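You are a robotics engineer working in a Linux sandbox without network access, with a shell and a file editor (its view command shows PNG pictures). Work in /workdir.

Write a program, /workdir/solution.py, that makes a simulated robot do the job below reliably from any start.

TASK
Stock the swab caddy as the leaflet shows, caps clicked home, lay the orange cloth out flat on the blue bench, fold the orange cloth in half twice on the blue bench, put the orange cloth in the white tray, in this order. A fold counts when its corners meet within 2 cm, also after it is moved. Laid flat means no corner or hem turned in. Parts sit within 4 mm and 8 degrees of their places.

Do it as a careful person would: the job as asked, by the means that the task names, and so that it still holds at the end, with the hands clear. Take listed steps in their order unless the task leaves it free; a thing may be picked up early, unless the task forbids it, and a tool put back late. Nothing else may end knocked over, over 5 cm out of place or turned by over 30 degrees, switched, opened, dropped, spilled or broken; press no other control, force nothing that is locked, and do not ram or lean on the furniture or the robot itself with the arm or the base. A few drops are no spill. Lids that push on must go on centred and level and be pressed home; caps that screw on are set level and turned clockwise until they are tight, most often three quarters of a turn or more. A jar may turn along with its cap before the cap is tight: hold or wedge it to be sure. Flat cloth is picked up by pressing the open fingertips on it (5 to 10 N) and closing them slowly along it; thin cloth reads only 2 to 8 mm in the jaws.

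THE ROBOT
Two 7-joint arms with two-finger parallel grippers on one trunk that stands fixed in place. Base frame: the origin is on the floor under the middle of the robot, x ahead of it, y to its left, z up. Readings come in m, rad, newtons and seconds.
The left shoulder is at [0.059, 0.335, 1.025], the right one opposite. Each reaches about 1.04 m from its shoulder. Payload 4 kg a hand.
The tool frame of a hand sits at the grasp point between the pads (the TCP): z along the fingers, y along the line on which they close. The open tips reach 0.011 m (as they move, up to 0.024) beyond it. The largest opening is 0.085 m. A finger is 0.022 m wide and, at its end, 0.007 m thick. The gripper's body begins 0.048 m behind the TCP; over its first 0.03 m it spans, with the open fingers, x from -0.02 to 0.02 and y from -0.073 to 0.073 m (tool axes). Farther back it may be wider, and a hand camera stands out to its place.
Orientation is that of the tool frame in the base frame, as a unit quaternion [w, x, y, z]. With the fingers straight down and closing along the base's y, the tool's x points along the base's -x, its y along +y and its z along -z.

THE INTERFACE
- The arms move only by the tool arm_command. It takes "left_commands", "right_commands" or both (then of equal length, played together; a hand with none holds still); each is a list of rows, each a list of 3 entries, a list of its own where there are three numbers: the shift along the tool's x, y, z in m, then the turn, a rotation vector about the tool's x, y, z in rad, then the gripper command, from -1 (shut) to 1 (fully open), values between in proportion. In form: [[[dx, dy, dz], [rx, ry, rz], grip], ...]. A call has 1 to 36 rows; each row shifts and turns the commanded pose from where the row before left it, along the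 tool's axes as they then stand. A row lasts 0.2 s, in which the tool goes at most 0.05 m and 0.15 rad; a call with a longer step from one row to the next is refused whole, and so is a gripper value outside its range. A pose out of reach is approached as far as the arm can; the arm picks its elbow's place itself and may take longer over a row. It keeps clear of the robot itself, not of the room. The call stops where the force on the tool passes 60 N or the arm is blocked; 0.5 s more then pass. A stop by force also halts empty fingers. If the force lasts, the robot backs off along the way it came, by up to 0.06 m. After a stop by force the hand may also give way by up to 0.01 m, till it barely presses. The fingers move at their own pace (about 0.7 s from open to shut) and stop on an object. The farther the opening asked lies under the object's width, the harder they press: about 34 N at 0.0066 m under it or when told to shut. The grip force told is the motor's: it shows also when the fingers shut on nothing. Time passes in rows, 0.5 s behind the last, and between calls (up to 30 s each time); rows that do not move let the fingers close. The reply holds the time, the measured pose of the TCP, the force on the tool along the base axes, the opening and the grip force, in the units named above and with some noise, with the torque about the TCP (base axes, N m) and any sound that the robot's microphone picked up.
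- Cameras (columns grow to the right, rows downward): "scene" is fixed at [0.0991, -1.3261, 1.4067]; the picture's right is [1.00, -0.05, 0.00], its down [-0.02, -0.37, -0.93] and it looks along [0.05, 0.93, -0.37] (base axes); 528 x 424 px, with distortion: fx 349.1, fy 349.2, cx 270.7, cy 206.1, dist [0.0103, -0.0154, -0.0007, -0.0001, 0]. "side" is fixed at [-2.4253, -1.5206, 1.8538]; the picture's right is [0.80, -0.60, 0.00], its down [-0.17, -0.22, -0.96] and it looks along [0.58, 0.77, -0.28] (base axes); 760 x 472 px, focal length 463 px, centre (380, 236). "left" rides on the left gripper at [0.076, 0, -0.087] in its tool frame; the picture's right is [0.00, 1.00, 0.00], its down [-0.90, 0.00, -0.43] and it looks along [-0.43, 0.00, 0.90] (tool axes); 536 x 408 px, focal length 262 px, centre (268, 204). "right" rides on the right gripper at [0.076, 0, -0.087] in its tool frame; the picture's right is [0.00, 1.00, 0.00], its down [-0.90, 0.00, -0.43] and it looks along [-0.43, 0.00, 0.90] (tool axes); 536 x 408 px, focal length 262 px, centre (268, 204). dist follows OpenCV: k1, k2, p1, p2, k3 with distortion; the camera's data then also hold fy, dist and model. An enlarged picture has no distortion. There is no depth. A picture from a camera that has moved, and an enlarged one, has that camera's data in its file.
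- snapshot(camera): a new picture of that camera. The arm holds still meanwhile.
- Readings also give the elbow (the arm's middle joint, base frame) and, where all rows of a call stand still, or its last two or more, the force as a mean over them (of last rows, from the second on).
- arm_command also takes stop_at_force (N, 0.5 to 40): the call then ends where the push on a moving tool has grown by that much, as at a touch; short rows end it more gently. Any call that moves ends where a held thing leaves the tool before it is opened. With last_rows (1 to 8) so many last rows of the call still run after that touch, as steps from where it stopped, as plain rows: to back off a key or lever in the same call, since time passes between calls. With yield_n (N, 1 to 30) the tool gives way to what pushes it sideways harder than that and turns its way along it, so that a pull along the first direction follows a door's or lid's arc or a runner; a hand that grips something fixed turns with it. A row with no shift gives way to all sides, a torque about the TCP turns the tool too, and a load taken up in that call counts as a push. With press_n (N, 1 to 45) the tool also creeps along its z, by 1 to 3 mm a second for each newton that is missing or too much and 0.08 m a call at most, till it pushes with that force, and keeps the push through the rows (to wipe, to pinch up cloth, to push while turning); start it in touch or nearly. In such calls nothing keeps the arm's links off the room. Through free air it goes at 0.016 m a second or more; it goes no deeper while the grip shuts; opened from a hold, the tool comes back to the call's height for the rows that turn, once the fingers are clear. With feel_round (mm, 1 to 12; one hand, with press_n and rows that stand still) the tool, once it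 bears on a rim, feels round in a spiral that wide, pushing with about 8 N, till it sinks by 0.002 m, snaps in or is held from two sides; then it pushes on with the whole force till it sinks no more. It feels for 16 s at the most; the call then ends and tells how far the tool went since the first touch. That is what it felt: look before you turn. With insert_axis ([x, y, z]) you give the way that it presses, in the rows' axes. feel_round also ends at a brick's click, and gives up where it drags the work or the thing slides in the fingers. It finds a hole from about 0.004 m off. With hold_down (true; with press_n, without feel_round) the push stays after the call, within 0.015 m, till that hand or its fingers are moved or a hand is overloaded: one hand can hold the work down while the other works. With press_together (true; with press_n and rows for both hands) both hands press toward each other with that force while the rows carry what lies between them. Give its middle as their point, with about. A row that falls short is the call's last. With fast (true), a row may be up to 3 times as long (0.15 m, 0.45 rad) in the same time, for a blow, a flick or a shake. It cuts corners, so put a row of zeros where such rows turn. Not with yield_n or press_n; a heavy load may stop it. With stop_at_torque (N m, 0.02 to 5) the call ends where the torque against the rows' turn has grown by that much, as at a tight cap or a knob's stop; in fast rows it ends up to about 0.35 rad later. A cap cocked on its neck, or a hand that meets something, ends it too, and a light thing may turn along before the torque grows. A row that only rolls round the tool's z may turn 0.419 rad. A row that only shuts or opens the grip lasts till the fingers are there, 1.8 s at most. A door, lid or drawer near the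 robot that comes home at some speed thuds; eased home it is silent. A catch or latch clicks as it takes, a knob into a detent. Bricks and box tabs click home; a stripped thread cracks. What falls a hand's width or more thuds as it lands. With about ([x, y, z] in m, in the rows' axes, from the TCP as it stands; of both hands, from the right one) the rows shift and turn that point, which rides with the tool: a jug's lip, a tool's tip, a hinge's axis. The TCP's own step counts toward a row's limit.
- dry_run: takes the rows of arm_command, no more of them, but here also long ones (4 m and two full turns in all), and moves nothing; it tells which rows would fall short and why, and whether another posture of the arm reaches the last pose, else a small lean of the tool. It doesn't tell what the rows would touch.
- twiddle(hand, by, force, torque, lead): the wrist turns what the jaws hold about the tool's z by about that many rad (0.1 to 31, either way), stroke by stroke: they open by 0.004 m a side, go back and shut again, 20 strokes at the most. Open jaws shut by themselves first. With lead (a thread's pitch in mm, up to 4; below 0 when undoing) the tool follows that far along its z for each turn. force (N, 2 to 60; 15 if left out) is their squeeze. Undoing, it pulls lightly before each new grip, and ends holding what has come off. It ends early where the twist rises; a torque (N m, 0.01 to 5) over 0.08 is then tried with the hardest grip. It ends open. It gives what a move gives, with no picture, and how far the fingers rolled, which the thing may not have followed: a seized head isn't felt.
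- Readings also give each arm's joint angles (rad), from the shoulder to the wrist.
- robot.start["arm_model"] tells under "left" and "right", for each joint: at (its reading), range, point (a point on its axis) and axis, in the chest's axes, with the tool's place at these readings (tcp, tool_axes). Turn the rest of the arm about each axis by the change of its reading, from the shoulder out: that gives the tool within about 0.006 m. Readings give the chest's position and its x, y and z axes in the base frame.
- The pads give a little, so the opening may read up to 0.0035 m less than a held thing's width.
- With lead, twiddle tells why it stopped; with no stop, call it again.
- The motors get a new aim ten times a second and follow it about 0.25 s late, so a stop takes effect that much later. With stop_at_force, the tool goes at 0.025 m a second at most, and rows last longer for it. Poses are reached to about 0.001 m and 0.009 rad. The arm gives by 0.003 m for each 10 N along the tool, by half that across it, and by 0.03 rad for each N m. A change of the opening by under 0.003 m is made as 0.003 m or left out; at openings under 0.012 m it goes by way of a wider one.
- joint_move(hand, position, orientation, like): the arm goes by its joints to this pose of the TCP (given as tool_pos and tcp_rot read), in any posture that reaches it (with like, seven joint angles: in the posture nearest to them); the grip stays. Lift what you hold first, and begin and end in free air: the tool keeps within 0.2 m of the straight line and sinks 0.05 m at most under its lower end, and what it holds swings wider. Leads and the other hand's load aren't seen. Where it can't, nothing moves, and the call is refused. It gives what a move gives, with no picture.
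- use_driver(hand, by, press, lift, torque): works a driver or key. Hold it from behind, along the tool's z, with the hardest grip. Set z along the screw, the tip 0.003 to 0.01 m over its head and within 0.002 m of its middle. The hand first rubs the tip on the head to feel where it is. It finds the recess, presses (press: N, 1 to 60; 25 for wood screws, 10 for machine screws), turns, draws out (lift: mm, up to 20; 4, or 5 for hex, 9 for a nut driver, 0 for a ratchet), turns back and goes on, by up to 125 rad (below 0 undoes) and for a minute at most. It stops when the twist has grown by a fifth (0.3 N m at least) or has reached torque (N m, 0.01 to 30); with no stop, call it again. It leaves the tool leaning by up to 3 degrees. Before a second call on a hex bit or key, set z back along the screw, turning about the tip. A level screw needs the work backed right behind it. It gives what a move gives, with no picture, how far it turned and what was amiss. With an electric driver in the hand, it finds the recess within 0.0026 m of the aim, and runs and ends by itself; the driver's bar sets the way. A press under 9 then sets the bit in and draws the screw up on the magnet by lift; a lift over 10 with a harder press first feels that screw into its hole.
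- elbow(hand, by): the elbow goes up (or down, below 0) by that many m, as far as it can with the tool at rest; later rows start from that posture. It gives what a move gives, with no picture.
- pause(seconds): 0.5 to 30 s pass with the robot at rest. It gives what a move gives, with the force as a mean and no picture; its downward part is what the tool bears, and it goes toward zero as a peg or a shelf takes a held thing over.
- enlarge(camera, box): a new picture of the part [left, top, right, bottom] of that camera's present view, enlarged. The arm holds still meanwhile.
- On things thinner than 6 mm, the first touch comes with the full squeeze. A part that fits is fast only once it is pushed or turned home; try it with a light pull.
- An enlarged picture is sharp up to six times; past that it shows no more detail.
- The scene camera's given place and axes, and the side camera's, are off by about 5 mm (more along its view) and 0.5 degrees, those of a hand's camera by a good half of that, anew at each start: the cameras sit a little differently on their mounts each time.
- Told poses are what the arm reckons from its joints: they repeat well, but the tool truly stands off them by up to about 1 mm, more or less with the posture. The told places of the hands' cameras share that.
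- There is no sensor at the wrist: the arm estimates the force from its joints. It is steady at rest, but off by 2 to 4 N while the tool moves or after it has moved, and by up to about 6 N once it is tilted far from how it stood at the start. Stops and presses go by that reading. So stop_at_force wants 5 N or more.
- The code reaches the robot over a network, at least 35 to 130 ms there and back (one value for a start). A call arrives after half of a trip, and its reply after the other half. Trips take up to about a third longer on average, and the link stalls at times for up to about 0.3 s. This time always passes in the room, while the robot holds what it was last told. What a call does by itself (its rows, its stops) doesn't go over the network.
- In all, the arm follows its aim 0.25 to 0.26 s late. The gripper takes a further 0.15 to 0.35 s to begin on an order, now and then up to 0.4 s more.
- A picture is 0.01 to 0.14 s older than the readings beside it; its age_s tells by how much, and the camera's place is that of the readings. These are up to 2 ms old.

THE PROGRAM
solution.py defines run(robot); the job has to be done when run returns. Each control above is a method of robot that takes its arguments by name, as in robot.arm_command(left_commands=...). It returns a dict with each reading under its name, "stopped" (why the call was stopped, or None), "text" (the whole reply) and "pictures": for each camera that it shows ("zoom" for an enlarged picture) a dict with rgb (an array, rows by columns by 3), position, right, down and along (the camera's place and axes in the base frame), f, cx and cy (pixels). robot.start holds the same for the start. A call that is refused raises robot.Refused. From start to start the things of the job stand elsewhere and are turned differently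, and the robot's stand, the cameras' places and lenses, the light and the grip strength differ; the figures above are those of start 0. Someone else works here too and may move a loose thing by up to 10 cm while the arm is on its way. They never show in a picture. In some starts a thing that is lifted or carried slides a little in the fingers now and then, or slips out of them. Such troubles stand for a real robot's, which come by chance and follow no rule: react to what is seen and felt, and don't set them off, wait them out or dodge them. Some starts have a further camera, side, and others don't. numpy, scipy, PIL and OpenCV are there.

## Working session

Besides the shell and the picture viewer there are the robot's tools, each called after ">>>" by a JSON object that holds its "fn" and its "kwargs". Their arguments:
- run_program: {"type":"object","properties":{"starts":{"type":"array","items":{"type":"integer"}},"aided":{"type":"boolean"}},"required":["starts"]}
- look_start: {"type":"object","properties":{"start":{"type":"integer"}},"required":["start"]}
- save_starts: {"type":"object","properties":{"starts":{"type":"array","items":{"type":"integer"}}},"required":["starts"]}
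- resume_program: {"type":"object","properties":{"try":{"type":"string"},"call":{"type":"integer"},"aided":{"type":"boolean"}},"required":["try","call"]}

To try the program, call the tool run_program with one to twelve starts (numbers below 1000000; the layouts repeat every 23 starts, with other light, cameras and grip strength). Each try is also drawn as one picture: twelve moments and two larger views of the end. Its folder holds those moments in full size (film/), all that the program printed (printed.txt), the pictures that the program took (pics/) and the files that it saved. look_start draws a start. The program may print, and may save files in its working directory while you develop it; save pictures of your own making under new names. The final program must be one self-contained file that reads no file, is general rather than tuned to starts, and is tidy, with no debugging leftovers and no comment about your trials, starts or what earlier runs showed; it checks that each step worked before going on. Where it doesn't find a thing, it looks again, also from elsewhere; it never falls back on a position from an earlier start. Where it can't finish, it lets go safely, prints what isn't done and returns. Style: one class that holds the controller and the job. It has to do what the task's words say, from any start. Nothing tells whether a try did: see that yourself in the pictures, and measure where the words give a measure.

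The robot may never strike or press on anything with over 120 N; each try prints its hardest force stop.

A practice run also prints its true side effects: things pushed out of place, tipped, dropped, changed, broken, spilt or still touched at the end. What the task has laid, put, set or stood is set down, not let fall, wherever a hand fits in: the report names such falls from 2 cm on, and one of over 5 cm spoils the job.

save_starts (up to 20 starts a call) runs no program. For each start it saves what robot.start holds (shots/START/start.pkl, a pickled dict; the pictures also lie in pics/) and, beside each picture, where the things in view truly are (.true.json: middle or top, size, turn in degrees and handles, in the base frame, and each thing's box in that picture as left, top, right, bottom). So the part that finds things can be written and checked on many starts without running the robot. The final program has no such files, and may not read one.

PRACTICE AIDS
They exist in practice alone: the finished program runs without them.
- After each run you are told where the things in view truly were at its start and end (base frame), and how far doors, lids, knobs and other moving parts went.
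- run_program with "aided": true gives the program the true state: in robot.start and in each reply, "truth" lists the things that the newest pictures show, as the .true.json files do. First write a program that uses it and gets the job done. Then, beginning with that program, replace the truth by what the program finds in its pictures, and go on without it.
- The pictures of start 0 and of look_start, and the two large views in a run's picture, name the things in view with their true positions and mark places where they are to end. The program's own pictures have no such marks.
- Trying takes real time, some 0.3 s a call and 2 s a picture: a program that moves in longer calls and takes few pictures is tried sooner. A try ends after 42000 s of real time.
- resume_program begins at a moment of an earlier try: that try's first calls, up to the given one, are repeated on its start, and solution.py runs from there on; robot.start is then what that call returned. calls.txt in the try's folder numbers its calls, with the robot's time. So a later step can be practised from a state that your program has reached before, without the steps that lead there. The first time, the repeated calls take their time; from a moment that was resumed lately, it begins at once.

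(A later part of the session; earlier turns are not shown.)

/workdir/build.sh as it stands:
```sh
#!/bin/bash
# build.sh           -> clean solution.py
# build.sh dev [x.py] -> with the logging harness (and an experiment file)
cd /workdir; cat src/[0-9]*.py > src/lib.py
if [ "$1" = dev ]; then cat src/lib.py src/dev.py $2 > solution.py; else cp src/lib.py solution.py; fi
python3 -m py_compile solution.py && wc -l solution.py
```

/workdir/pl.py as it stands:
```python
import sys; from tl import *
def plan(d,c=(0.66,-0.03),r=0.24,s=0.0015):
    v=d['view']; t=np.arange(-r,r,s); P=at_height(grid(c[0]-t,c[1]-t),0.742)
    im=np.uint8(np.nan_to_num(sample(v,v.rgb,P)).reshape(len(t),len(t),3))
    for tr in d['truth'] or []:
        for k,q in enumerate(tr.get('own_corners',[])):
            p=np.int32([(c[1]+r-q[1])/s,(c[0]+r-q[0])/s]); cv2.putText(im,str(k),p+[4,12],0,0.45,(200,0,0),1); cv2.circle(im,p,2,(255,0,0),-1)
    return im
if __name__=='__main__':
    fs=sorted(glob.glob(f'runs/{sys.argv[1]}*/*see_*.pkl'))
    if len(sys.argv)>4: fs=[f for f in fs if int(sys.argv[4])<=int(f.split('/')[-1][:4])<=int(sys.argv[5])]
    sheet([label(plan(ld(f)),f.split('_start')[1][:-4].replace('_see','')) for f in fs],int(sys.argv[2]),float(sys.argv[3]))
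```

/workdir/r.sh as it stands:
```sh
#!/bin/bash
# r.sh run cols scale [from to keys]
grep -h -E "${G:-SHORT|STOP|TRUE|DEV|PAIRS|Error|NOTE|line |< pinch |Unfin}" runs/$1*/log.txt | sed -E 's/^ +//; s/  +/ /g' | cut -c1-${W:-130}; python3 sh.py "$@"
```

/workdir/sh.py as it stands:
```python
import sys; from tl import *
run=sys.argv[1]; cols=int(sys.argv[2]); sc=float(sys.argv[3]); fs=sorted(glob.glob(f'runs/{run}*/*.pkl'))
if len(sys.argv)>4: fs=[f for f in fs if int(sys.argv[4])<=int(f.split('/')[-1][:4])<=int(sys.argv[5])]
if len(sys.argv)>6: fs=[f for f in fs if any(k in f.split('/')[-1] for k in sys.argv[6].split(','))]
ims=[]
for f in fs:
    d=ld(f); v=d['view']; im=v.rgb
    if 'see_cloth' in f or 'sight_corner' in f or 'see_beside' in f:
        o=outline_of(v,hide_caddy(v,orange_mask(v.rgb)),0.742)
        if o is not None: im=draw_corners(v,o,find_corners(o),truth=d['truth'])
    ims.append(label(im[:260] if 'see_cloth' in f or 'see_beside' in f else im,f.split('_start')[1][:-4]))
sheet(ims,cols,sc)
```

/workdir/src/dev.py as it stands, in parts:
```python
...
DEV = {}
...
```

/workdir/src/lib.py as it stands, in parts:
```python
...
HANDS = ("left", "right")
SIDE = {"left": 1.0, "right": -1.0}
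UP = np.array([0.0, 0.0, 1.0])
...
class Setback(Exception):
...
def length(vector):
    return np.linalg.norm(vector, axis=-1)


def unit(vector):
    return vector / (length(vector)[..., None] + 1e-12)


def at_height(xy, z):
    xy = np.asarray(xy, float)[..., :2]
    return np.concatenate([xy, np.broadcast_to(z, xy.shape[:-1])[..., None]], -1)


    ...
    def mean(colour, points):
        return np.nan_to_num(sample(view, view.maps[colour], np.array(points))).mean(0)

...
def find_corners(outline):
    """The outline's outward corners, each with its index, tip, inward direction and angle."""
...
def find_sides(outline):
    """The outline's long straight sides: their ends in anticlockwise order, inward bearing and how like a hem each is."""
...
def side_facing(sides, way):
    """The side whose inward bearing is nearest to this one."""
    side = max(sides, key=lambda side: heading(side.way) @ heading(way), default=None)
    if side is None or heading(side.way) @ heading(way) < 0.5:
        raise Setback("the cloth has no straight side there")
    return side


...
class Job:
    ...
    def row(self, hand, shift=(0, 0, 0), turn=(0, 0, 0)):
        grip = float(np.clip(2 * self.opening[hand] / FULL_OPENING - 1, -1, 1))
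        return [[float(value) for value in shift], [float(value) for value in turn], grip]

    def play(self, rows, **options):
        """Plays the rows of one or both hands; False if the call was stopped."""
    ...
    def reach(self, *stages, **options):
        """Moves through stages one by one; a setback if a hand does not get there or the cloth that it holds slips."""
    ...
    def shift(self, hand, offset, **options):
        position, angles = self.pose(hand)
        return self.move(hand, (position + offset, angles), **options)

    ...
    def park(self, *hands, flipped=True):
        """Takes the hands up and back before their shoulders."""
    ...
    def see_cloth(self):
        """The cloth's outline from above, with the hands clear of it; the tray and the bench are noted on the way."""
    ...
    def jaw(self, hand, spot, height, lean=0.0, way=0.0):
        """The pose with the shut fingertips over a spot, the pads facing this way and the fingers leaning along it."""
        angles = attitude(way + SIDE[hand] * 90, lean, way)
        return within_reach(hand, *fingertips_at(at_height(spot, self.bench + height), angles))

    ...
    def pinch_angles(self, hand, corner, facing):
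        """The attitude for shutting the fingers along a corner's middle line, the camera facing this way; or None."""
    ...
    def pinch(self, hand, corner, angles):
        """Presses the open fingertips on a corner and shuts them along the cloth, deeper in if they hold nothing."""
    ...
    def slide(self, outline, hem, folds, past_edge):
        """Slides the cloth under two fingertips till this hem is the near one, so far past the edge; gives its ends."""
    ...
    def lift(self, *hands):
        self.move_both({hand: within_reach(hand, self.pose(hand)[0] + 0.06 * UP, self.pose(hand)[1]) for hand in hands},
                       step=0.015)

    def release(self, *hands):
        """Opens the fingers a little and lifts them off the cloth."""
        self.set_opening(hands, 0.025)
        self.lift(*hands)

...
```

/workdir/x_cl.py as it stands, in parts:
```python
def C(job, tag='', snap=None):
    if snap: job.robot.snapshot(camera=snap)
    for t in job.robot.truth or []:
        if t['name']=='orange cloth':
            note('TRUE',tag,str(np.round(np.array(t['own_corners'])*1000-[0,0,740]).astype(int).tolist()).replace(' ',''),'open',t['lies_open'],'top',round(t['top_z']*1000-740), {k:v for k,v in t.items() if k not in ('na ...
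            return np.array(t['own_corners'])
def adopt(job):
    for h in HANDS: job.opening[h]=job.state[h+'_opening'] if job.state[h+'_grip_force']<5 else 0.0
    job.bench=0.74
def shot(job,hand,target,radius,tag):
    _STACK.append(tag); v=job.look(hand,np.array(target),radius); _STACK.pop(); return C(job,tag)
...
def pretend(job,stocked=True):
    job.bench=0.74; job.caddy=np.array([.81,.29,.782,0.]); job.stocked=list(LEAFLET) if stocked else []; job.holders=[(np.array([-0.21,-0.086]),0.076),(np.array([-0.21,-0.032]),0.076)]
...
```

View /workdir/runs/056_start7/film.png

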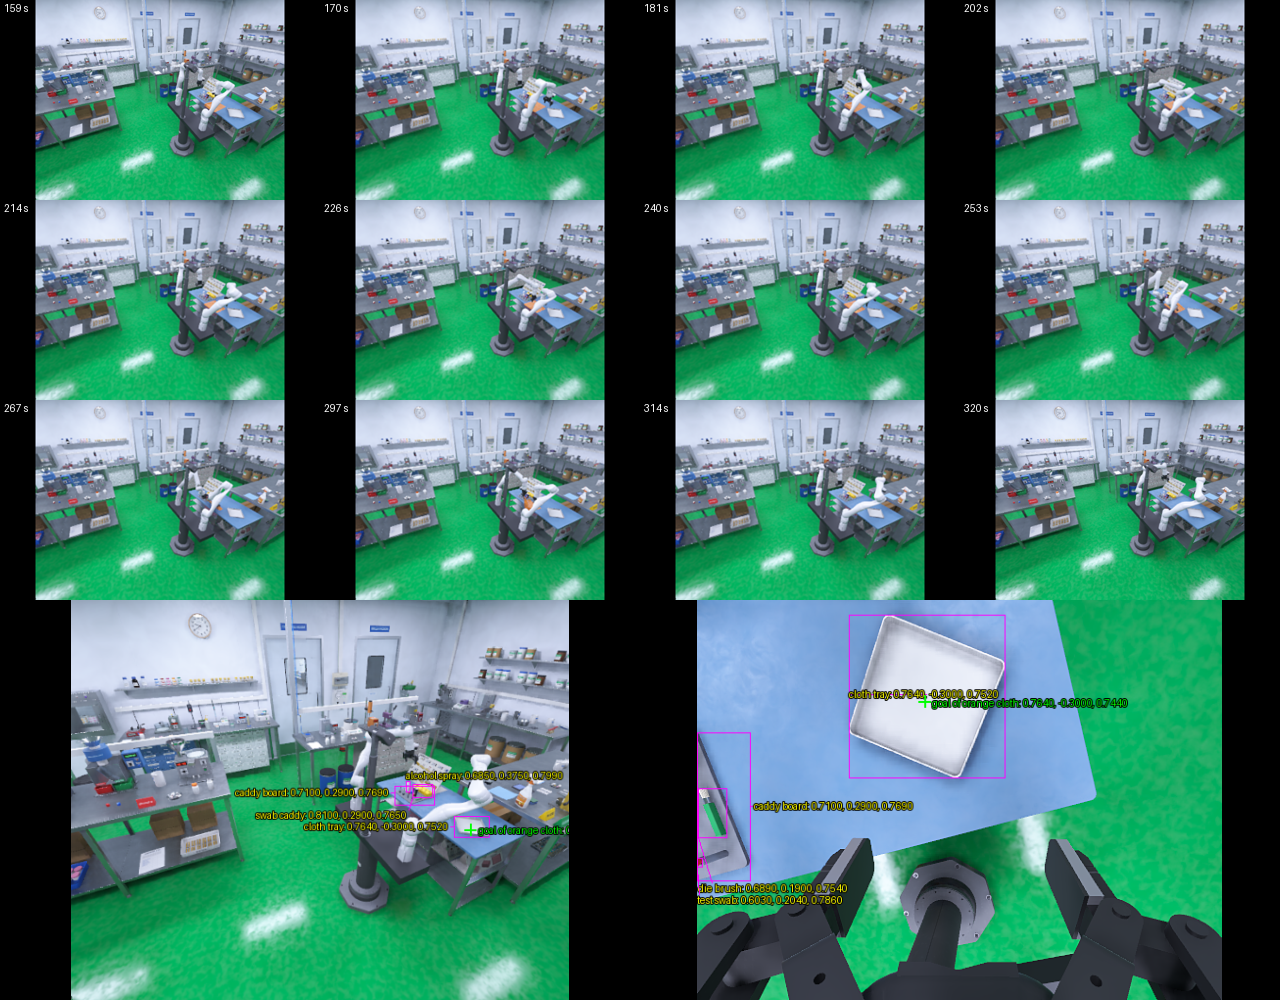

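```bash
cd /workdir; grep -nE "^ *#1[2-5][0-9] |TRUE|NOTE area" runs/055_start7/log.txt | sed -E 's/  +/ /g; s/Q\[.*//' | cut -c1-190 | sed -n 1,60p; sed -n 125,150p runs/055_start7/calls.txt
```

```text
11:TRUE seen [[501,-134,-4],[788,-101,1],[737,27,3],[487,94,-13]] open 0.77 top 18 
12:NOTE area 0.700 sides [258. 289. 258. 289.] gaps [20. 6. 14. 44.] front 0.514 lane 0.009
43: TRUE seen [[496,127,-12],[507,-161,1],[638,-118,3],[727,130,22]] open 0.8 top 28 
44: NOTE area 0.741 sides [289. 258. 289. 258.] gaps [12. 6. 51. 7.] front 0.514 lane 0.009
73: TRUE seen [[497,128,-15],[499,-162,-1],[630,-122,3],[725,124,22]] open 0.8 top 28 
74: NOTE area 0.732 sides [291. 253. 291. 253.] gaps [11. 5. 50. 7.] front 0.514 lane 0.009
84: #120 pic 0120_sight_tip
87: #122 pic 0122_sight_tip
90: #123 t256.4 l [0.4672, 0.118, 0.8173] F[2.9, -1.4, 0.0] op 0.0503 
91: #124 t257.5 r [0.4667, -0.1508, 0.8179] F[-0.6, -0.9, -1.3] op 0.0503 
92: #125 t258.6 l [0.4659, 0.117, 0.7545] F[2.4, -1.3, 0.7] op 0.0503 r [0.4663, -0.1516, 0.7541] F[-0.8, 0.4, -1.0] op 0.0503 
93: #126 t260.5 l [0.5056, 0.1181, 0.7532] F[2.6, -1.5, 0.3] op 0.0503 r [0.5049, -0.1504, 0.7533] F[-0.5, 0.6, -1.6] op 0.0503 
94: #127 t262.7 l [0.4904, 0.1185, 0.7543] F[3.2, 0.7, 0.8] op 0.0030 r [0.4903, -0.1502, 0.7542] F[-0.2, -0.8, -1.2] op 0.0015 
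97: #128 t263.9 r [0.4902, -0.1501, 0.7541] F[-0.6, -0.2, -1.3] op 0.0015 
98: #129 t265.7 l [0.5182, 0.1427, 0.8591] F[2.6, -0.8, 0.2] op 0.0030 r [0.5189, -0.1243, 0.8588] F[-0.3, -0.1, -1.0] op 0.0015 
99: #130 t266.9 l [0.5182, 0.1429, 0.8584] F[1.9, -0.6, -0.3] op 0.0030 
100: #131 t268.1 r [0.5186, -0.1244, 0.8586] F[-0.7, 0.8, -2.2] op 0.0015 
101: #132 t271.8 l [0.5092, 0.1435, 1.0941] F[1.1, 0.4, 0.2] op 0.0030 r [0.5077, -0.1252, 1.0934] F[-0.5, 1.0, -0.4] op 0.0015 
103: #133 t273.6 l [0.4019, 0.1436, 1.0938] F[1.5, 1.8, 0.1] op 0.0030 r [0.4027, -0.1245, 1.0948] F[-0.5, 1.0, -0.5] op 0.0015 
104: #134 t276.6 l [0.4003, 0.1437, 0.8636] F[0.8, 0.8, 0.7] op 0.0030 r [0.3999, -0.1245, 0.8645] F[-0.2, -1.0, 0.0] op 0.0015 
105: #135 t278.4 l [0.5124, 0.1447, 0.8443] F[1.2, 1.7, 0.1] op 0.0030 r [0.5118, -0.1248, 0.8438] F[0.9, 1.0, -1.2] op 0.0015 
106: #136 t280.3 l [0.631, 0.1431, 0.8443] F[-0.2, -0.4, -0.4] op 0.0030 r [0.6308, -0.1252, 0.8441] F[-0.5, 0.4, -1.3] op 0.0015 
110: #137 t282.7 l [0.7801, 0.1425, 0.88] F[1.8, -0.2, -0.6] op 0.0030 r [0.7801, -0.1248, 0.8789] F[-0.7, 0.0, -0.5] op 0.0015 
111: #138 t285.5 l [0.8256, 0.1435, 1.0775] F[2.8, -1.9, -0.5] op 0.0030 r [0.8259, -0.125, 1.0778] F[-0.5, 0.5, -0.7] op 0.0015 
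112: #139 t287.0 l [0.7969, 0.144, 1.006] F[2.0, 0.0, -0.1] op 0.0030 r [0.7962, -0.1252, 1.0056] F[-0.4, -0.2, -1.4] op 0.0015 
113: #140 t290.0 l [0.6556, 0.1427, 0.8553] F[0.5, -0.8, -0.4] op 0.0030 r [0.6555, -0.1248, 0.8552] F[-1.1, -0.3, -0.2] op 0.0015 
114: #141 t292.2 l [0.536, 0.144, 0.7757] F[2.9, -1.2, -0.3] op 0.0030 r [0.536, -0.1248, 0.7759] F[0.1, -0.1, -1.5] op 0.0015 
115: #142 t293.4 l [0.4912, 0.1438, 0.7587] F[3.2, -1.2, 0.8] op 0.0030 r [0.4907, -0.1248, 0.7583] F[-0.6, -0.5, -2.7] op 0.0015 
117: #143 t294.6 l [0.4913, 0.1438, 0.7586] F[3.3, -1.0, 0.8] op 0.0137 r [0.491, -0.1237, 0.7584] F[0.0, -0.5, -2.6] op 0.0137 
118: #144 t297.7 l [0.4616, 0.1431, 0.9191] F[0.9, 1.1, -0.5] op 0.0137 r [0.4609, -0.124, 0.9189] F[-0.6, 0.8, -1.1] op 0.0137 
123: #145 t299.2 l [0.461, 0.1434, 0.9594] F[0.0, 0.9, -0.2] op 0.0851 r [0.461, -0.1242, 0.9597] F[-0.9, 0.7, -0.5] op 0.0851 
125: #146 t302.5 l [0.4805, 0.3002, 1.0201] F[1.0, 0.3, 1.4] op 0.0851 
128: #147 t305.9 r [0.4801, -0.2998, 1.0197] F[0.4, -0.1, -1.0] op 0.0851 
130: #148 t309.1 r [0.5903, -0.0303, 1.109] F[-0.5, -0.4, -1.0] op 0.0851 
131: #150 pic 0150_see_cloth
133:TRUE seen [[509,152,-20],[497,-138,-4],[794,-122,4],[769,163,26]] open 0.98 top 26 
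134:NOTE area 0.906 sides [294. 292. 294. 292.] gaps [24. 5. 3. 4.] front 0.514 lane 0.009
139: #151 t314.6 r [0.4804, -0.2997, 1.0203] F[-0.3, 0.5, -1.4] op 0.0851 
141: #152 t317.5 l [0.6397, 0.1045, 0.9061] F[0.5, 1.4, 0.9] op 0.0000 r [0.638, -0.0769, 0.904] F[-0.1, 0.8, -0.4] op 0.0000 
142: #153 t319.4 l [0.6406, 0.1052, 0.7942] F[0.5, 1.4, -0.4] op 0.0000 r [0.6369, -0.0744, 0.7944] F[-0.3, 0.9, -0.1] op 0.0000 
144: #155 pic 0155_unmoved
147: #157 pic 0157_unmoved
149: #158 t323.8 l [0.6405, 0.1046, 0.7689] F[0.4, 1.1, 0.4] op 0.0000 r [0.6384, -0.0749, 0.7699] F[-0.5, 1.0, 0.3] op 0.0000 
150: #159 t325.4 l [0.6414, 0.1047, 0.7637] F[-1.5, 1.6, 6.8] op 0.0000 r [0.6389, -0.0746, 0.7644] F[-1.3, 0.0, 6.9] op 0.0000 press_n=6 
165: TRUE seen [[507,136,-24],[494,-156,-6],[790,-134,4],[758,155,22]] open 0.96 top 22 
166: NOTE area 0.875 sides [293. 291. 293. 291.] gaps [30. 6. 3. 5.] front 0.514 lane 0.009
195: TRUE seen [[509,126,-36],[492,-165,-10],[786,-133,4],[745,154,22]] open 0.93 top 22 
196: NOTE area 0.845 sides [293. 287. 293. 287.] gaps [40. 6. 3. 4.] front 0.514 lane 0.009
225: TRUE seen [[509,116,-51],[494,-173,-20],[779,-131,4],[728,154,22]] open 0.89 top 22 
226: NOTE area 0.802 sides [293. 275. 293. 275.] gaps [44. 6. 4. 5.] front 0.514 lane 0.009
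255: TRUE seen [[509,112,-66],[496,-177,-31],[768,-132,4],[715,154,22]] open 0.85 top 22 
256: NOTE area 0.760 sides [293. 261. 293. 261.] gaps [46. 5. 3. 4.] front 0.514 lane 0.009
285: TRUE seen [[511,107,-80],[495,-180,-42],[757,-132,4],[700,153,22]] open 0.81 top 22 
286: NOTE area 0.722 sides [293. 249. 293. 249.] gaps [48. 4. 2. 4.] front 0.514 lane 0.009
315: TRUE seen [[511,102,-94],[497,-183,-56],[745,-134,4],[686,151,22]] open 0.77 top 22 
316: NOTE area 0.681 sides [293. 236. 293. 236.] gaps [49. 3. 3. 5.] front 0.514 lane 0.009
336:TRUE seen [[511,102,-94],[497,-183,-56],[745,-134,4],[686,151,22]] open 0.77 top 22 
337:NOTE area 0.679 sides [293. 235. 293. 235.] gaps [49. 3. 3. 5.] front 0.514 lane 0.009
125 258.6 s arm_command
126 260.5 s arm_command
127 262.7 s arm_command
128 263.9 s elbow
129 265.7 s arm_command
130 266.9 s elbow
131 268.1 s elbow
132 271.8 s arm_command
133 273.6 s arm_command
134 276.6 s arm_command
135 278.4 s arm_command
136 280.3 s arm_command
137 282.7 s arm_command
138 285.5 s arm_command
139 287.0 s arm_command
140 290.0 s arm_command
141 292.2 s arm_command
142 293.4 s arm_command
143 294.6 s arm_command
144 297.7 s arm_command
145 299.2 s arm_command
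146 302.5 s joint_move
147 305.9 s joint_move
148 309.1 s arm_command
149 310.2 s pause
150 310.3 s snapshot
```

```bash
cd /workdir; python3 -c "
from PIL import Image
fs=['runs/056_start7/film/%s.png'%n for n in ('07_253s','08_267s','09_297s','10_314s')]
ims=[Image.open(f) for f in fs]; print(ims[0].size)
W,H=ims[0].size
o=Image.new('RGB',(4*400,400))
for i,im in enumerate(ims): o.paste(im.crop((int(W*.55),int(H*.35),int(W*.55)+160,int(H*.35)+160)).resize((400,400),Image.LANCZOS),(400*i,0))
o.save('v/m.png')"; ls runs/056_start7/pics | head; cat runs/056_start7/printed.txt
```

```text
(640, 400)
187_right.json
187_right.png
191_right.json
191_right.png
194_left.json
194_left.png
```

View /workdir/v/m.png

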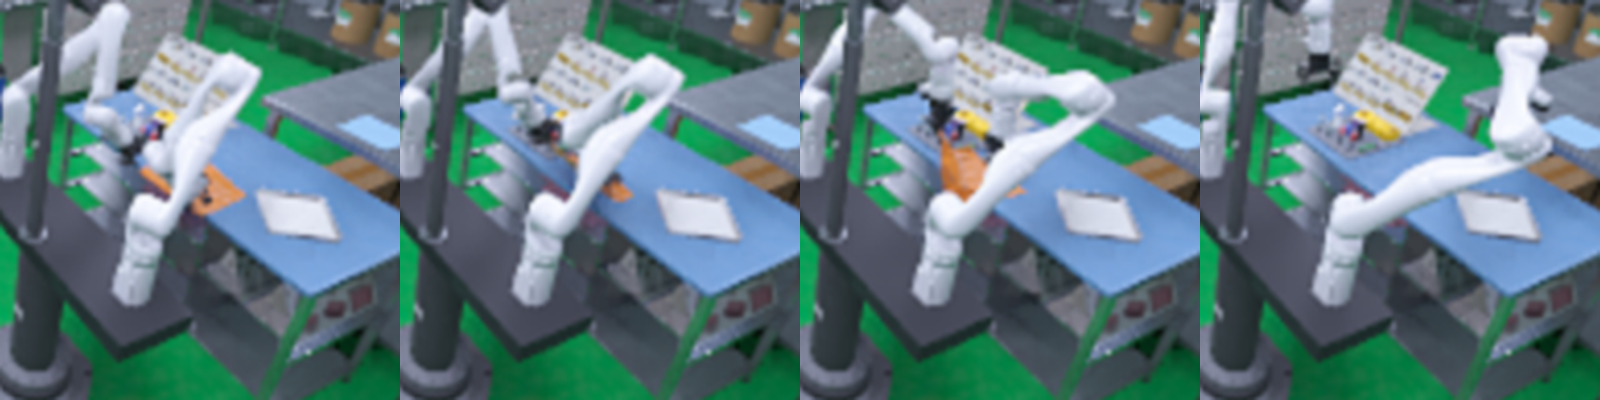

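```bash
cd /workdir; grep -nE "TRUE|NOTE" runs/045_start1/log.txt | sed -E 's/  +/ /g' | cut -c1-150 | tail -8; sed -n 88,100p runs/045_start1/calls.txt; grep -hE "TRUE|PAIRS" runs/052_start1/log.txt runs/053*/log.txt | sed -E 's/  +/ /g' | cut -c1-130; cat tl.py ed.py
```

```text
26:TRUE pre [[784,-173,12],[495,-166,1],[512,128,1],[800,110,1]] open 0.98 top 13 
29:NOTE faces (0.0029, 0.0016) ((-9.1, 2.3, 0.3), (1.6, -2, 2.8)) ([0.5115 0.1133 0.7413], [ 0.507 -0.1579 0.7417])
32:TRUE grip [[783,-172,12],[497,-166,10],[509,128,3],[797,112,1]] open 0.98 top 13 
36:TRUE scrape [[503,-172,-197],[515,-169,93],[521,124,83],[482,109,-201]] open 0.11 top 93 
39:TRUE hang [[854,-179,34],[836,-170,322],[844,123,312],[825,102,31]] open 0.11 top 322 
42:TRUE laid [[796,-178,7],[505,-168,14],[515,125,7],[805,114,1]] open 0.99 top 14 
50:TRUE seen [[796,-177,7],[503,-168,1],[512,125,1],[804,114,1]] open 0.99 top 12 
51:NOTE area 0.947 sides [296. 298. 296. 298.] gaps [ 6. 7. 6. 12.] front 0.516 lane -0.025
88 217.8 s enlarge
89 219.6 s arm_command
90 224.1 s arm_command
91 228.2 s arm_command
92 230.8 s arm_command
93 231.9 s pause
94 232.0 s snapshot
 TRUE seen [[796,-177,7],[503,-168,1],[512,125,1],[804,114,1]] open 0.99 top 12 
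 TRUE seen [[788,-168,7],[495,-170,-3],[495,124,-7],[786,122,1]] open 1 top 12 
 TRUE seen [[541,-173,4],[542,-171,6],[568,122,6],[552,119,15]] open 0.51 top 16 
TRUE [[541,-173,4],[542,-171,6],[568,122,6],[552,119,15]] open 0.51 top 16 
PAIRS 2/3 16/19
 TRUE seen [[541,-173,4],[542,-171,6],[568,122,6],[552,119,15]] open 0.51 top 16 
 TRUE seen [[787,-91,5],[786,-90,6],[494,-74,-5],[494,-91,-3]] open 0.5 top 13 
 TRUE seen [[787,-91,5],[786,-90,6],[494,-74,-5],[494,-91,-3]] open 0.5 top 13 
 TRUE seen [[787,-91,5],[786,-90,6],[494,-74,-5],[494,-91,-3]] open 0.5 top 13 
 TRUE seen [[787,-91,5],[786,-90,6],[494,-74,-5],[494,-91,-3]] open 0.5 top 13 
 TRUE seen [[566,-89,4],[570,-95,1],[561,-82,13],[562,-89,14]] open 0.26 top 16 
TRUE [[566,-89,4],[570,-95,1],[561,-82,13],[562,-89,14]] open 0.26 top 16 
PAIRS 7/8 7/7 4/11 16/20 9/12 10/16
 TRUE seen [[566,-89,4],[570,-95,1],[561,-82,13],[562,-89,14]] open 0.26 top 16 
 TRUE seen [[500,-91,4],[503,-98,1],[495,-85,13],[496,-92,14]] open 0.27 top 14 
 TRUE seen [[499,-94,4],[502,-100,1],[494,-88,13],[496,-94,14]] open 0.27 top 14 
 TRUE end [[691,-490,7],[704,-490,5],[684,-488,16],[686,-492,16]] open 0.25 top 25 
 PAIRS 13/13 4/4 5/10 20/23 7/12 18/21
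import sys,pickle,glob,time; sys.path.insert(0,'src')
from lib import *
np.set_printoptions(precision=1,suppress=True,linewidth=190)
def ld(f):
    d=pickle.load(open(f,'rb')); d['view']=view_of(d['pic'],d['job']['mount'][d['cam']] if d['cam'] in HANDS else np.zeros(6)); return d
def sheet(ims,cols,scale=1,out='v/m.png'):
    h=max(i.shape[0] for i in ims); w=max(i.shape[1] for i in ims); ims=[np.pad(i,((0,h-i.shape[0]),(0,w-i.shape[1]),(0,0))) for i in ims]
    ims+=[np.zeros_like(ims[0])]*(-len(ims)%cols)
    M=np.vstack([np.hstack(ims[i:i+cols]) for i in range(0,len(ims),cols)])
    cv2.imwrite(out,cv2.resize(M[...,::-1],None,fx=scale,fy=scale,interpolation=cv2.INTER_AREA))
def label(im,t):
    im=im.copy(); cv2.putText(im,t,(3,16),0,0.55,(0,0,0),3); cv2.putText(im,t,(3,16),0,0.55,(255,255,0),1); return im
def hide_caddy(v,m,caddy=np.array([.81,.29,.782,0])):
    pts=np.concatenate([from_caddy(caddy,grid([-.045,.045],[-.105,.105]))+dz*UP for dz in (0.005,-0.036)]); m=np.uint8(m)
    cv2.fillConvexPoly(m,cv2.convexHull(np.int32(project(v,pts))),0); return m
def draw_corners(v,o,cs,z=0.742,truth=None):
    im=v.rgb.copy(); cv2.polylines(im,[np.int32(project(v,at_height(o,z)))],True,(255,0,255),1)
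    for c in cs:
        p=np.int32(project(v,at_height(c.tip,z))); cv2.line(im,p,np.int32(project(v,at_height(c.tip+0.02*c.inward,z))),(0,0,255),1)
        cv2.putText(im,'%.0f'%c.angle,p+[-10,-4],0,0.45,(0,0,0),1)
    for t in truth or []:
        for k,q in enumerate(t.get('own_corners',[])):
            p=np.int32(project(v,q)); cv2.circle(im,p,3,(255,0,0),-1); cv2.putText(im,str(k),p+[4,12],0,0.45,(200,0,0),1)
    return im
def sub(f,a,b):
    s=open('src/'+f).read(); assert s.count(a)==1,(f,s.count(a),a); open('src/'+f,'w').write(s.replace(a,b))
def between(f,a,b,new):
    s=open('src/'+f).read(); i=s.index(a); j=s.index(b,i+1) if b else len(s); open('src/'+f,'w').write(s[:i]+new+s[j:])
```

```bash
cd /workdir; ls runs/054_start7/*.pkl; python3 pl.py 054 5 0.8
```

```text
runs/054_start7/0006_see_cloth.pkl
runs/054_start7/0013_sight_corner.pkl
runs/054_start7/0024_see_beside.pkl
runs/054_start7/0028_sight_corner.pkl
runs/054_start7/0047_see_beside.pkl
runs/054_start7/0051_sight_corner.pkl
runs/054_start7/0079_see_cloth.pkl
runs/054_start7/0087_sight_corner.pkl
runs/054_start7/0095_sight_corner.pkl
runs/054_start7/0114_see_beside.pkl
runs/054_start7/0119_sight_corner.pkl
```

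View /workdir/v/m.png

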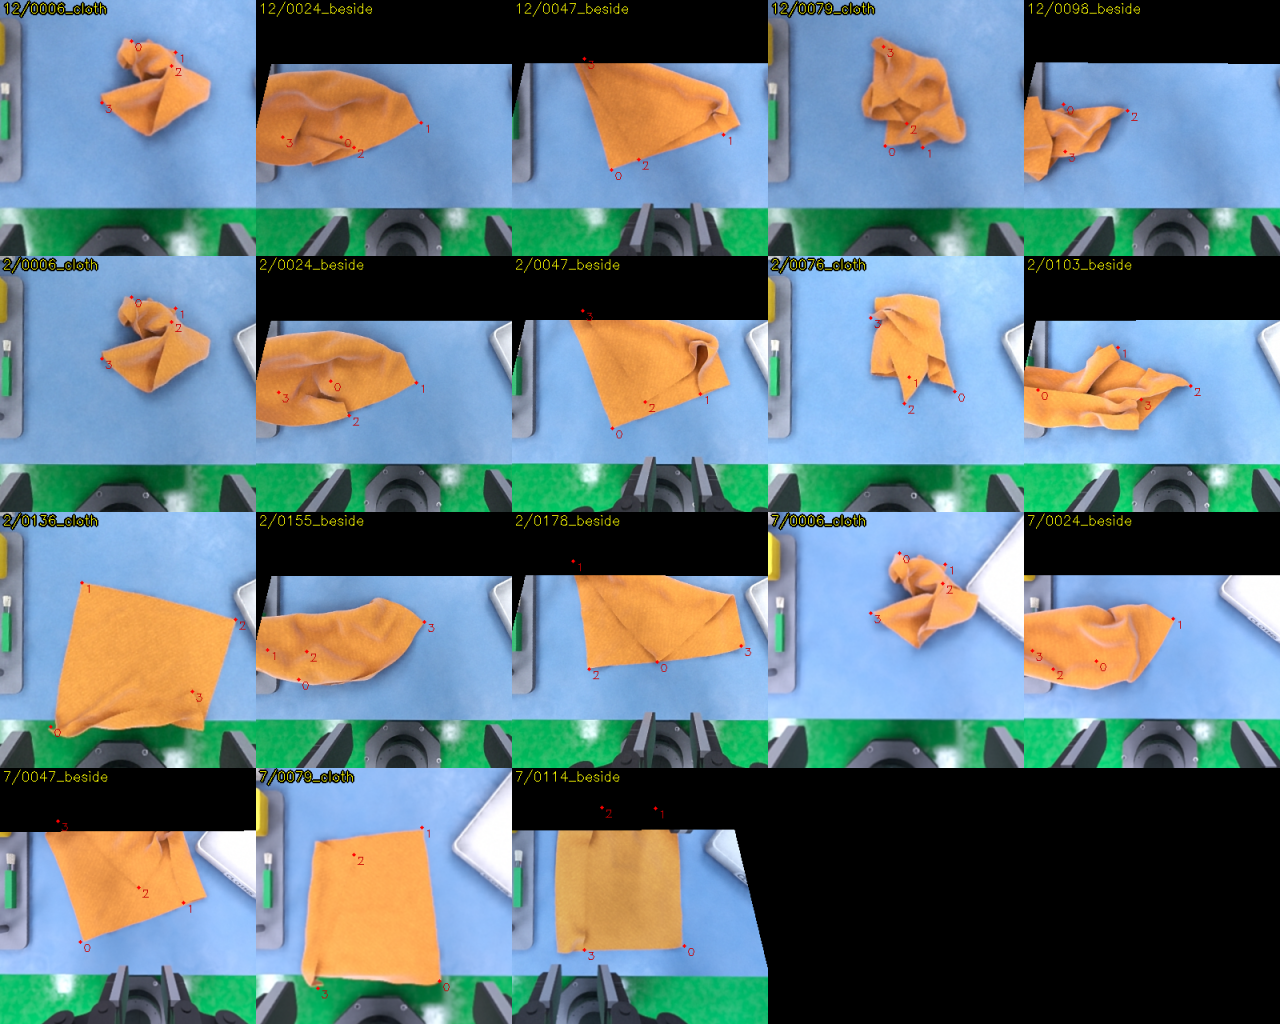

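```bash
cd /workdir; cat > x1.py <<'EOF'
def tip(job,tag):
    job.robot.enlarge(camera='scene',box=[350,165,450,265]); return C(job,tag)
def wipe(job,hand,k,c0,secs=0):
    other=HANDS[hand=='left']; mid=c0.mean(0)[:2]; d=unit(c0[k,:2]-mid); ideal=c0[k,:2]
    job.park(*HANDS); job.opening.update(left=0.0,right=0.0)
    job.reach(*[{other:job.jaw(other,mid-0.07*d,z)} for z in (0.1,0.006)]); job.play({other:[job.row(other)]*5},press_n=8,hold_down=True)
    at=lambda s,z: {hand:job.jaw(hand,ideal+s*d,z,0,0)}
    job.reach(at(-0.07,0.1),at(-0.07,0.005)); job.reach(at(-0.015,0.003),step=0.01); tip(job,'wiped down')
    job.reach(at(-0.015,0.05)); tip(job,'after wipe')
    job.reach(at(-0.06,0.04),at(-0.06,0.005),at(-0.018,0.003),step=0.01); job.play({hand:[job.row(hand)]*5},press_n=10); job.robot.pause(seconds=20)
    job.reach(at(-0.018,0.05)); tip(job,'after press 20s'); job.lift(other); job.park(*HANDS)
def main(job):
    pretend(job,False); adopt(job); job.front=0.51
    o=job.see_cloth(); job.slide(o,side_facing(find_sides(o),0),0,0.04)
    for hand,k,hold in (('left',2,1),('right',1,30)):
        o=job.see_cloth(); c=C(job); job.park(*HANDS); q=min(find_corners(o),key=lambda q: length(q.tip-c[k,:2]))
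        job.pinch(hand,q,job.pinch_angles(hand,q,np.array([0,SIDE[hand]]))); job.shift(hand,0.04*UP+at_height(0.01*q.inward,0)); job.robot.pause(seconds=hold); tip(job,'held'); job.shift(hand,-0.04*UP-at_height(0.01*q.inward,0)); job.release(hand); c2=tip(job,'released after %d'%hold); shot(job,hand,c[k],0.06,'c')
        wipe(job,hand,k,c+(c2-c)[[j for j in range(4) if j!=k]].mean(0))
    o=job.see_cloth()
DEV.update(main=main,first=94)
EOF
./build.sh dev "x_cl.py x1.py"
```

```text
1650 solution.py
```

>>> {"fn": "resume_program", "kwargs": {"try": "045_start1", "call": 94, "aided": true}}

```text
start 1: the program ran to its end; ended at 375 s after 71 calls; force stops 0; side effects: none; picture: runs/057_start1/film.png
truly, at the start (base frame, m): alcohol spray middle [0.685, 0.375, 0.799], turned -90.0 degrees; swab tube middle [0.6, 0.375, 0.785], turned -90.0 degrees; swab tube middle [0.6, 0.325, 0.785], turned -90.0 degrees; inspection torch middle [0.685, 0.25, 0.79], turned -90.0 degrees; die brush middle [0.689, 0.19, 0.754], turned -90.0 degrees; test strip vial middle [0.733, 0.33, 0.776], turned -90.0 degrees; spray cap middle [0.685, 0.312, 0.762], turned -90.0 degrees; test swab middle [0.6, 0.257, 0.786], turned -90.0 degrees; test swab middle [0.603, 0.204, 0.786], turned -90.0 degrees; orange cloth middle [0.745, -0.082, 0.76], its own corners [[0.823, -0.037, 0.741], [0.801, -0.12, 0.741], [0.777, -0.111, 0.785], [0.708, 0.019, 0.741]], 24% lying open; blue bench top [0.81, 0.05, 0.74], turned -90.0 degrees; white tray top [0.743, -0.4, 0.744], turned -65.0 degrees; caddy board middle [0.71, 0.29, 0.769], turned -90.0 degrees; swab caddy middle [0.81, 0.29, 0.765], turned -90.0 degrees; cloth tray middle [0.743, -0.4, 0.752], turned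 -65.0 degrees
truly, at the end (base frame, m): alcohol spray middle [0.685, 0.375, 0.799], turned -90.0 degrees; swab tube middle [0.6, 0.375, 0.785], turned -90.0 degrees; swab tube middle [0.6, 0.325, 0.785], turned -90.0 degrees; inspection torch middle [0.685, 0.25, 0.79], turned -90.0 degrees; die brush middle [0.689, 0.19, 0.754], turned -90.0 degrees; test strip vial middle [0.733, 0.33, 0.776], turned -90.0 degrees; spray cap middle [0.685, 0.312, 0.762], turned -90.0 degrees; test swab middle [0.6, 0.257, 0.786], turned -90.0 degrees; test swab middle [0.603, 0.204, 0.786], turned -90.0 degrees; orange cloth middle [0.682, -0.016, 0.741], its own corners [[0.817, -0.171, 0.747], [0.524, -0.153, 0.741], [0.544, 0.138, 0.741], [0.834, 0.119, 0.741]], 99% lying open; blue bench top [0.81, 0.05, 0.74], turned -90.0 degrees; white tray top [0.743, -0.4, 0.744], turned -65.0 degrees; caddy board middle [0.71, 0.29, 0.769], turned -90.0 degrees; cloth tray middle [0.743, -0.4, 0.752], turned -65.0 degrees; swab caddy middle [0.81, 0.29, 0.765], turned -90.0 degrees
truly, parts that move: pink mailer front wall turns from 90 (shut) to 0 (open) degrees: 0 at the start, 0 to 0 on the way, 0 at the end; pink mailer right front ear turns from 90 (shut) to 0 (open) degrees: -0 at the start, -0 to -0 on the way, -0 at the end; pink mailer right outer wall turns from 90 (shut) to 0 (open) degrees: -0 at the start, -0 to -0 on the way, -0 at the end
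```

```bash
cd /workdir; W=150 ./r.sh 057 4 0.6
```

```text
TRUE seen [[796,-177,7],[503,-168,1],[512,125,1],[804,114,1]] open 0.99 top 12 
NOTE area 0.946 sides [295. 296. 295. 296.] gaps [ 5. 6. 6. 11.] front 0.510 lane -0.025
TRUE seen [[826,-181,8],[534,-163,1],[554,131,1],[838,109,1]] open 0.99 top 18 
NOTE area 0.938 sides [296. 294. 296. 294.] gaps [ 5. 5. 5. 17.] front 0.510 lane -0.025
TRUE [[826,-181,8],[534,-163,1],[554,131,1],[838,109,1]] open 0.99 top 18 
< pinch None
TRUE held [[817,-171,7],[524,-153,1],[567,114,50],[834,119,1]] open 0.98 top 50 
TRUE released after 1 [[817,-171,7],[524,-153,1],[549,133,11],[834,119,1]] open 0.99 top 13 
TRUE c [[817,-171,7],[524,-153,1],[549,133,11],[834,119,1]] open 0.99 top 13 
TRUE wiped down [[817,-171,7],[524,-153,1],[543,138,1],[834,119,1]] open 1 top 13 
TRUE after wipe [[817,-171,7],[524,-153,1],[543,138,1],[834,119,1]] open 1 top 13 
TRUE after press 20s [[817,-171,7],[524,-153,1],[544,138,1],[834,119,1]] open 1 top 13 
TRUE seen [[817,-171,7],[524,-153,1],[544,138,1],[834,119,1]] open 0.99 top 13 
NOTE area 0.942 sides [296. 295. 296. 295.] gaps [ 7. 5. 6. 12.] front 0.510 lane -0.025
TRUE [[817,-171,7],[524,-153,1],[544,138,1],[834,119,1]] open 0.99 top 13 
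NOTE Setback the corner cannot be reached
File "solution.py", line 1594, in run
try: DEV.get('main', Job.run)(job)
File "solution.py", line 1647, in main
File "solution.py", line 1578, in g
File "solution.py", line 1260, in pinch
```

View /workdir/v/m.png

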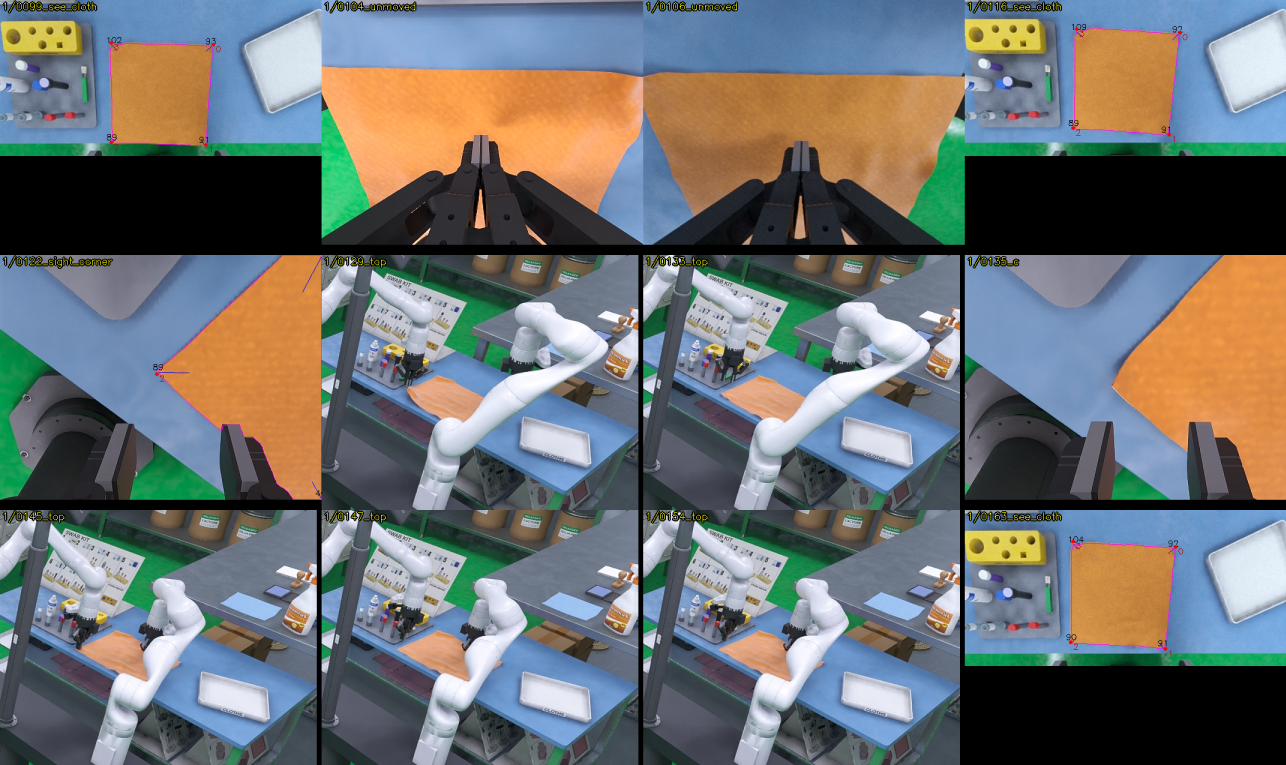

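```bash
cd /workdir; for s in 2 7 12; do echo "== $s"; grep -E -B1 "< pinch|Setback|< stretch" runs/054_start$s/log.txt | grep -v '^--' | sed -E 's/^ +//; s/  +/ /g; s/Q\[[^]]*\]//g; s/F\[[^]]*\]//g' | cut -c1-130 | head -24; done
```

```text
== 2
#17 t46.2 l [0.7205, 0.0066, 0.7695]  op 0.0030 
< pinch None
#32 t79.3 r [0.6239, 0.0128, 0.7676]  op 0.0030 
< pinch None
#36 t87.8 l [0.561, 0.1258, 1.0943]  op 0.0030 r [0.5599, -0.1755, 1.0942]  op 0.0019 
< stretch 0.2994
#55 t120.0 r [0.5853, 0.0166, 0.7691]  op 0.0011 
< pinch None
#59 t128.5 l [0.5607, 0.1181, 1.0933]  op 0.0030 r [0.5609, -0.1666, 1.0944]  op 0.0011 
< stretch 0.2835
#64 t139.9 l [0.7151, 0.1065, 0.8139]  op 0.0030 r [0.802, -0.1616, 0.8132]  op 0.0007 
NOTE Setback the cloth slipped
#95 t210.8 l [0.6593, -0.1486, 0.7684]  op 0.0048 
< pinch None
#111 t250.0 r [0.5816, 0.0052, 0.7721]  op 0.0030 
< pinch None
#115 t257.8 l [0.5613, 0.1076, 1.0935]  op 0.0048 r [0.5602, -0.157, 1.0921]  op 0.0030 
< stretch 0.2623
#147 t316.4 l [0.7606, 0.0476, 0.7688]  op 0.0019 
< pinch None
#163 t352.0 r [0.6142, -0.0291, 0.7704]  op 0.0015 
< pinch None
#167 t360.0 l [0.5603, 0.1247, 1.0933]  op 0.0019 r [0.5612, -0.1746, 1.0932]  op 0.0015 
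< stretch 0.298
== 7
#17 t40.3 l [0.7186, 0.0031, 0.7691]  op 0.0015 
< pinch None
#32 t69.6 r [0.5904, 0.0173, 0.7693]  op 0.0022 
< pinch None
#36 t77.7 l [0.5629, 0.153, 1.0936]  op 0.0015 r [0.5628, -0.134, 1.094]  op 0.0022 
< stretch 0.2835
#55 t117.0 r [0.5845, 0.0543, 0.7683]  op 0.0022 
< pinch None
#59 t125.4 l [0.5628, 0.1415, 1.0937]  op 0.0015 r [0.5623, -0.1232, 1.094]  op 0.0019 
< stretch 0.2611
#91 t191.1 l [0.7583, 0.0888, 0.7677]  op 0.0022 
< pinch None
#99 t202.0 r [0.7951, -0.0776, 0.7664]  op 0.0019 
< pinch None
< pinch_pair None
#103 t209.4 l [0.5623, 0.082, 1.0931]  op 0.0022 r [0.5618, -0.0633, 1.0936]  op 0.0015 
< stretch 0.1451
#123 t243.9 l [0.5786, -0.1069, 0.7687]  op 0.0015 
< pinch None
#127 t254.6 l [0.5592, 0.1179, 1.0963]  op 0.0019 r [0.5548, -0.0912, 1.0958]  op 0.0015 
NOTE Setback a hand did not get to its place
File "solution.py", line 690, in reach
raise Setback("a hand did not get to its place")
<run_path>.Setback: a hand did not get to its place
== 12
#17 t40.2 l [0.7245, 0.0082, 0.7709]  op 0.0019 
< pinch None
#32 t69.9 r [0.6263, 0.0024, 0.7699]  op 0.0019 
< pinch None
#36 t79.1 l [0.5605, 0.1344, 1.0937]  op 0.0019 r [0.5602, -0.1847, 1.0932]  op 0.0019 
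< stretch 0.3163
#55 t115.1 r [0.5905, 0.0186, 0.7703]  op 0.0016 
< pinch None
#59 t123.5 l [0.5594, 0.1098, 1.0933]  op 0.0019 r [0.5596, -0.1597, 1.0933]  op 0.0011 
< stretch 0.2694
#67 t139.1 l [0.8019, 0.1105, 0.9877]  op 0.0019 r [0.8013, -0.1591, 0.9887]  op 0.0000 STOP stopped in row 7 (right hand): the he
NOTE Setback the cloth slipped
#90 t183.9 l [0.6496, -0.1414, 0.7692]  op 0.0032 
< pinch None
#107 t226.3 r [0.6255, 0.0757, 0.7732]  op 0.0032 
< pinch None
#110 t231.7 l [0.564, 0.0644, 1.0866]  op 0.0032 r [0.5544, -0.1031, 1.0996]  op 0.0032 
NOTE Setback a hand did not get to its place
File "solution.py", line 690, in reach
raise Setback("a hand did not get to its place")
<run_path>.Setback: a hand did not get to its place
```

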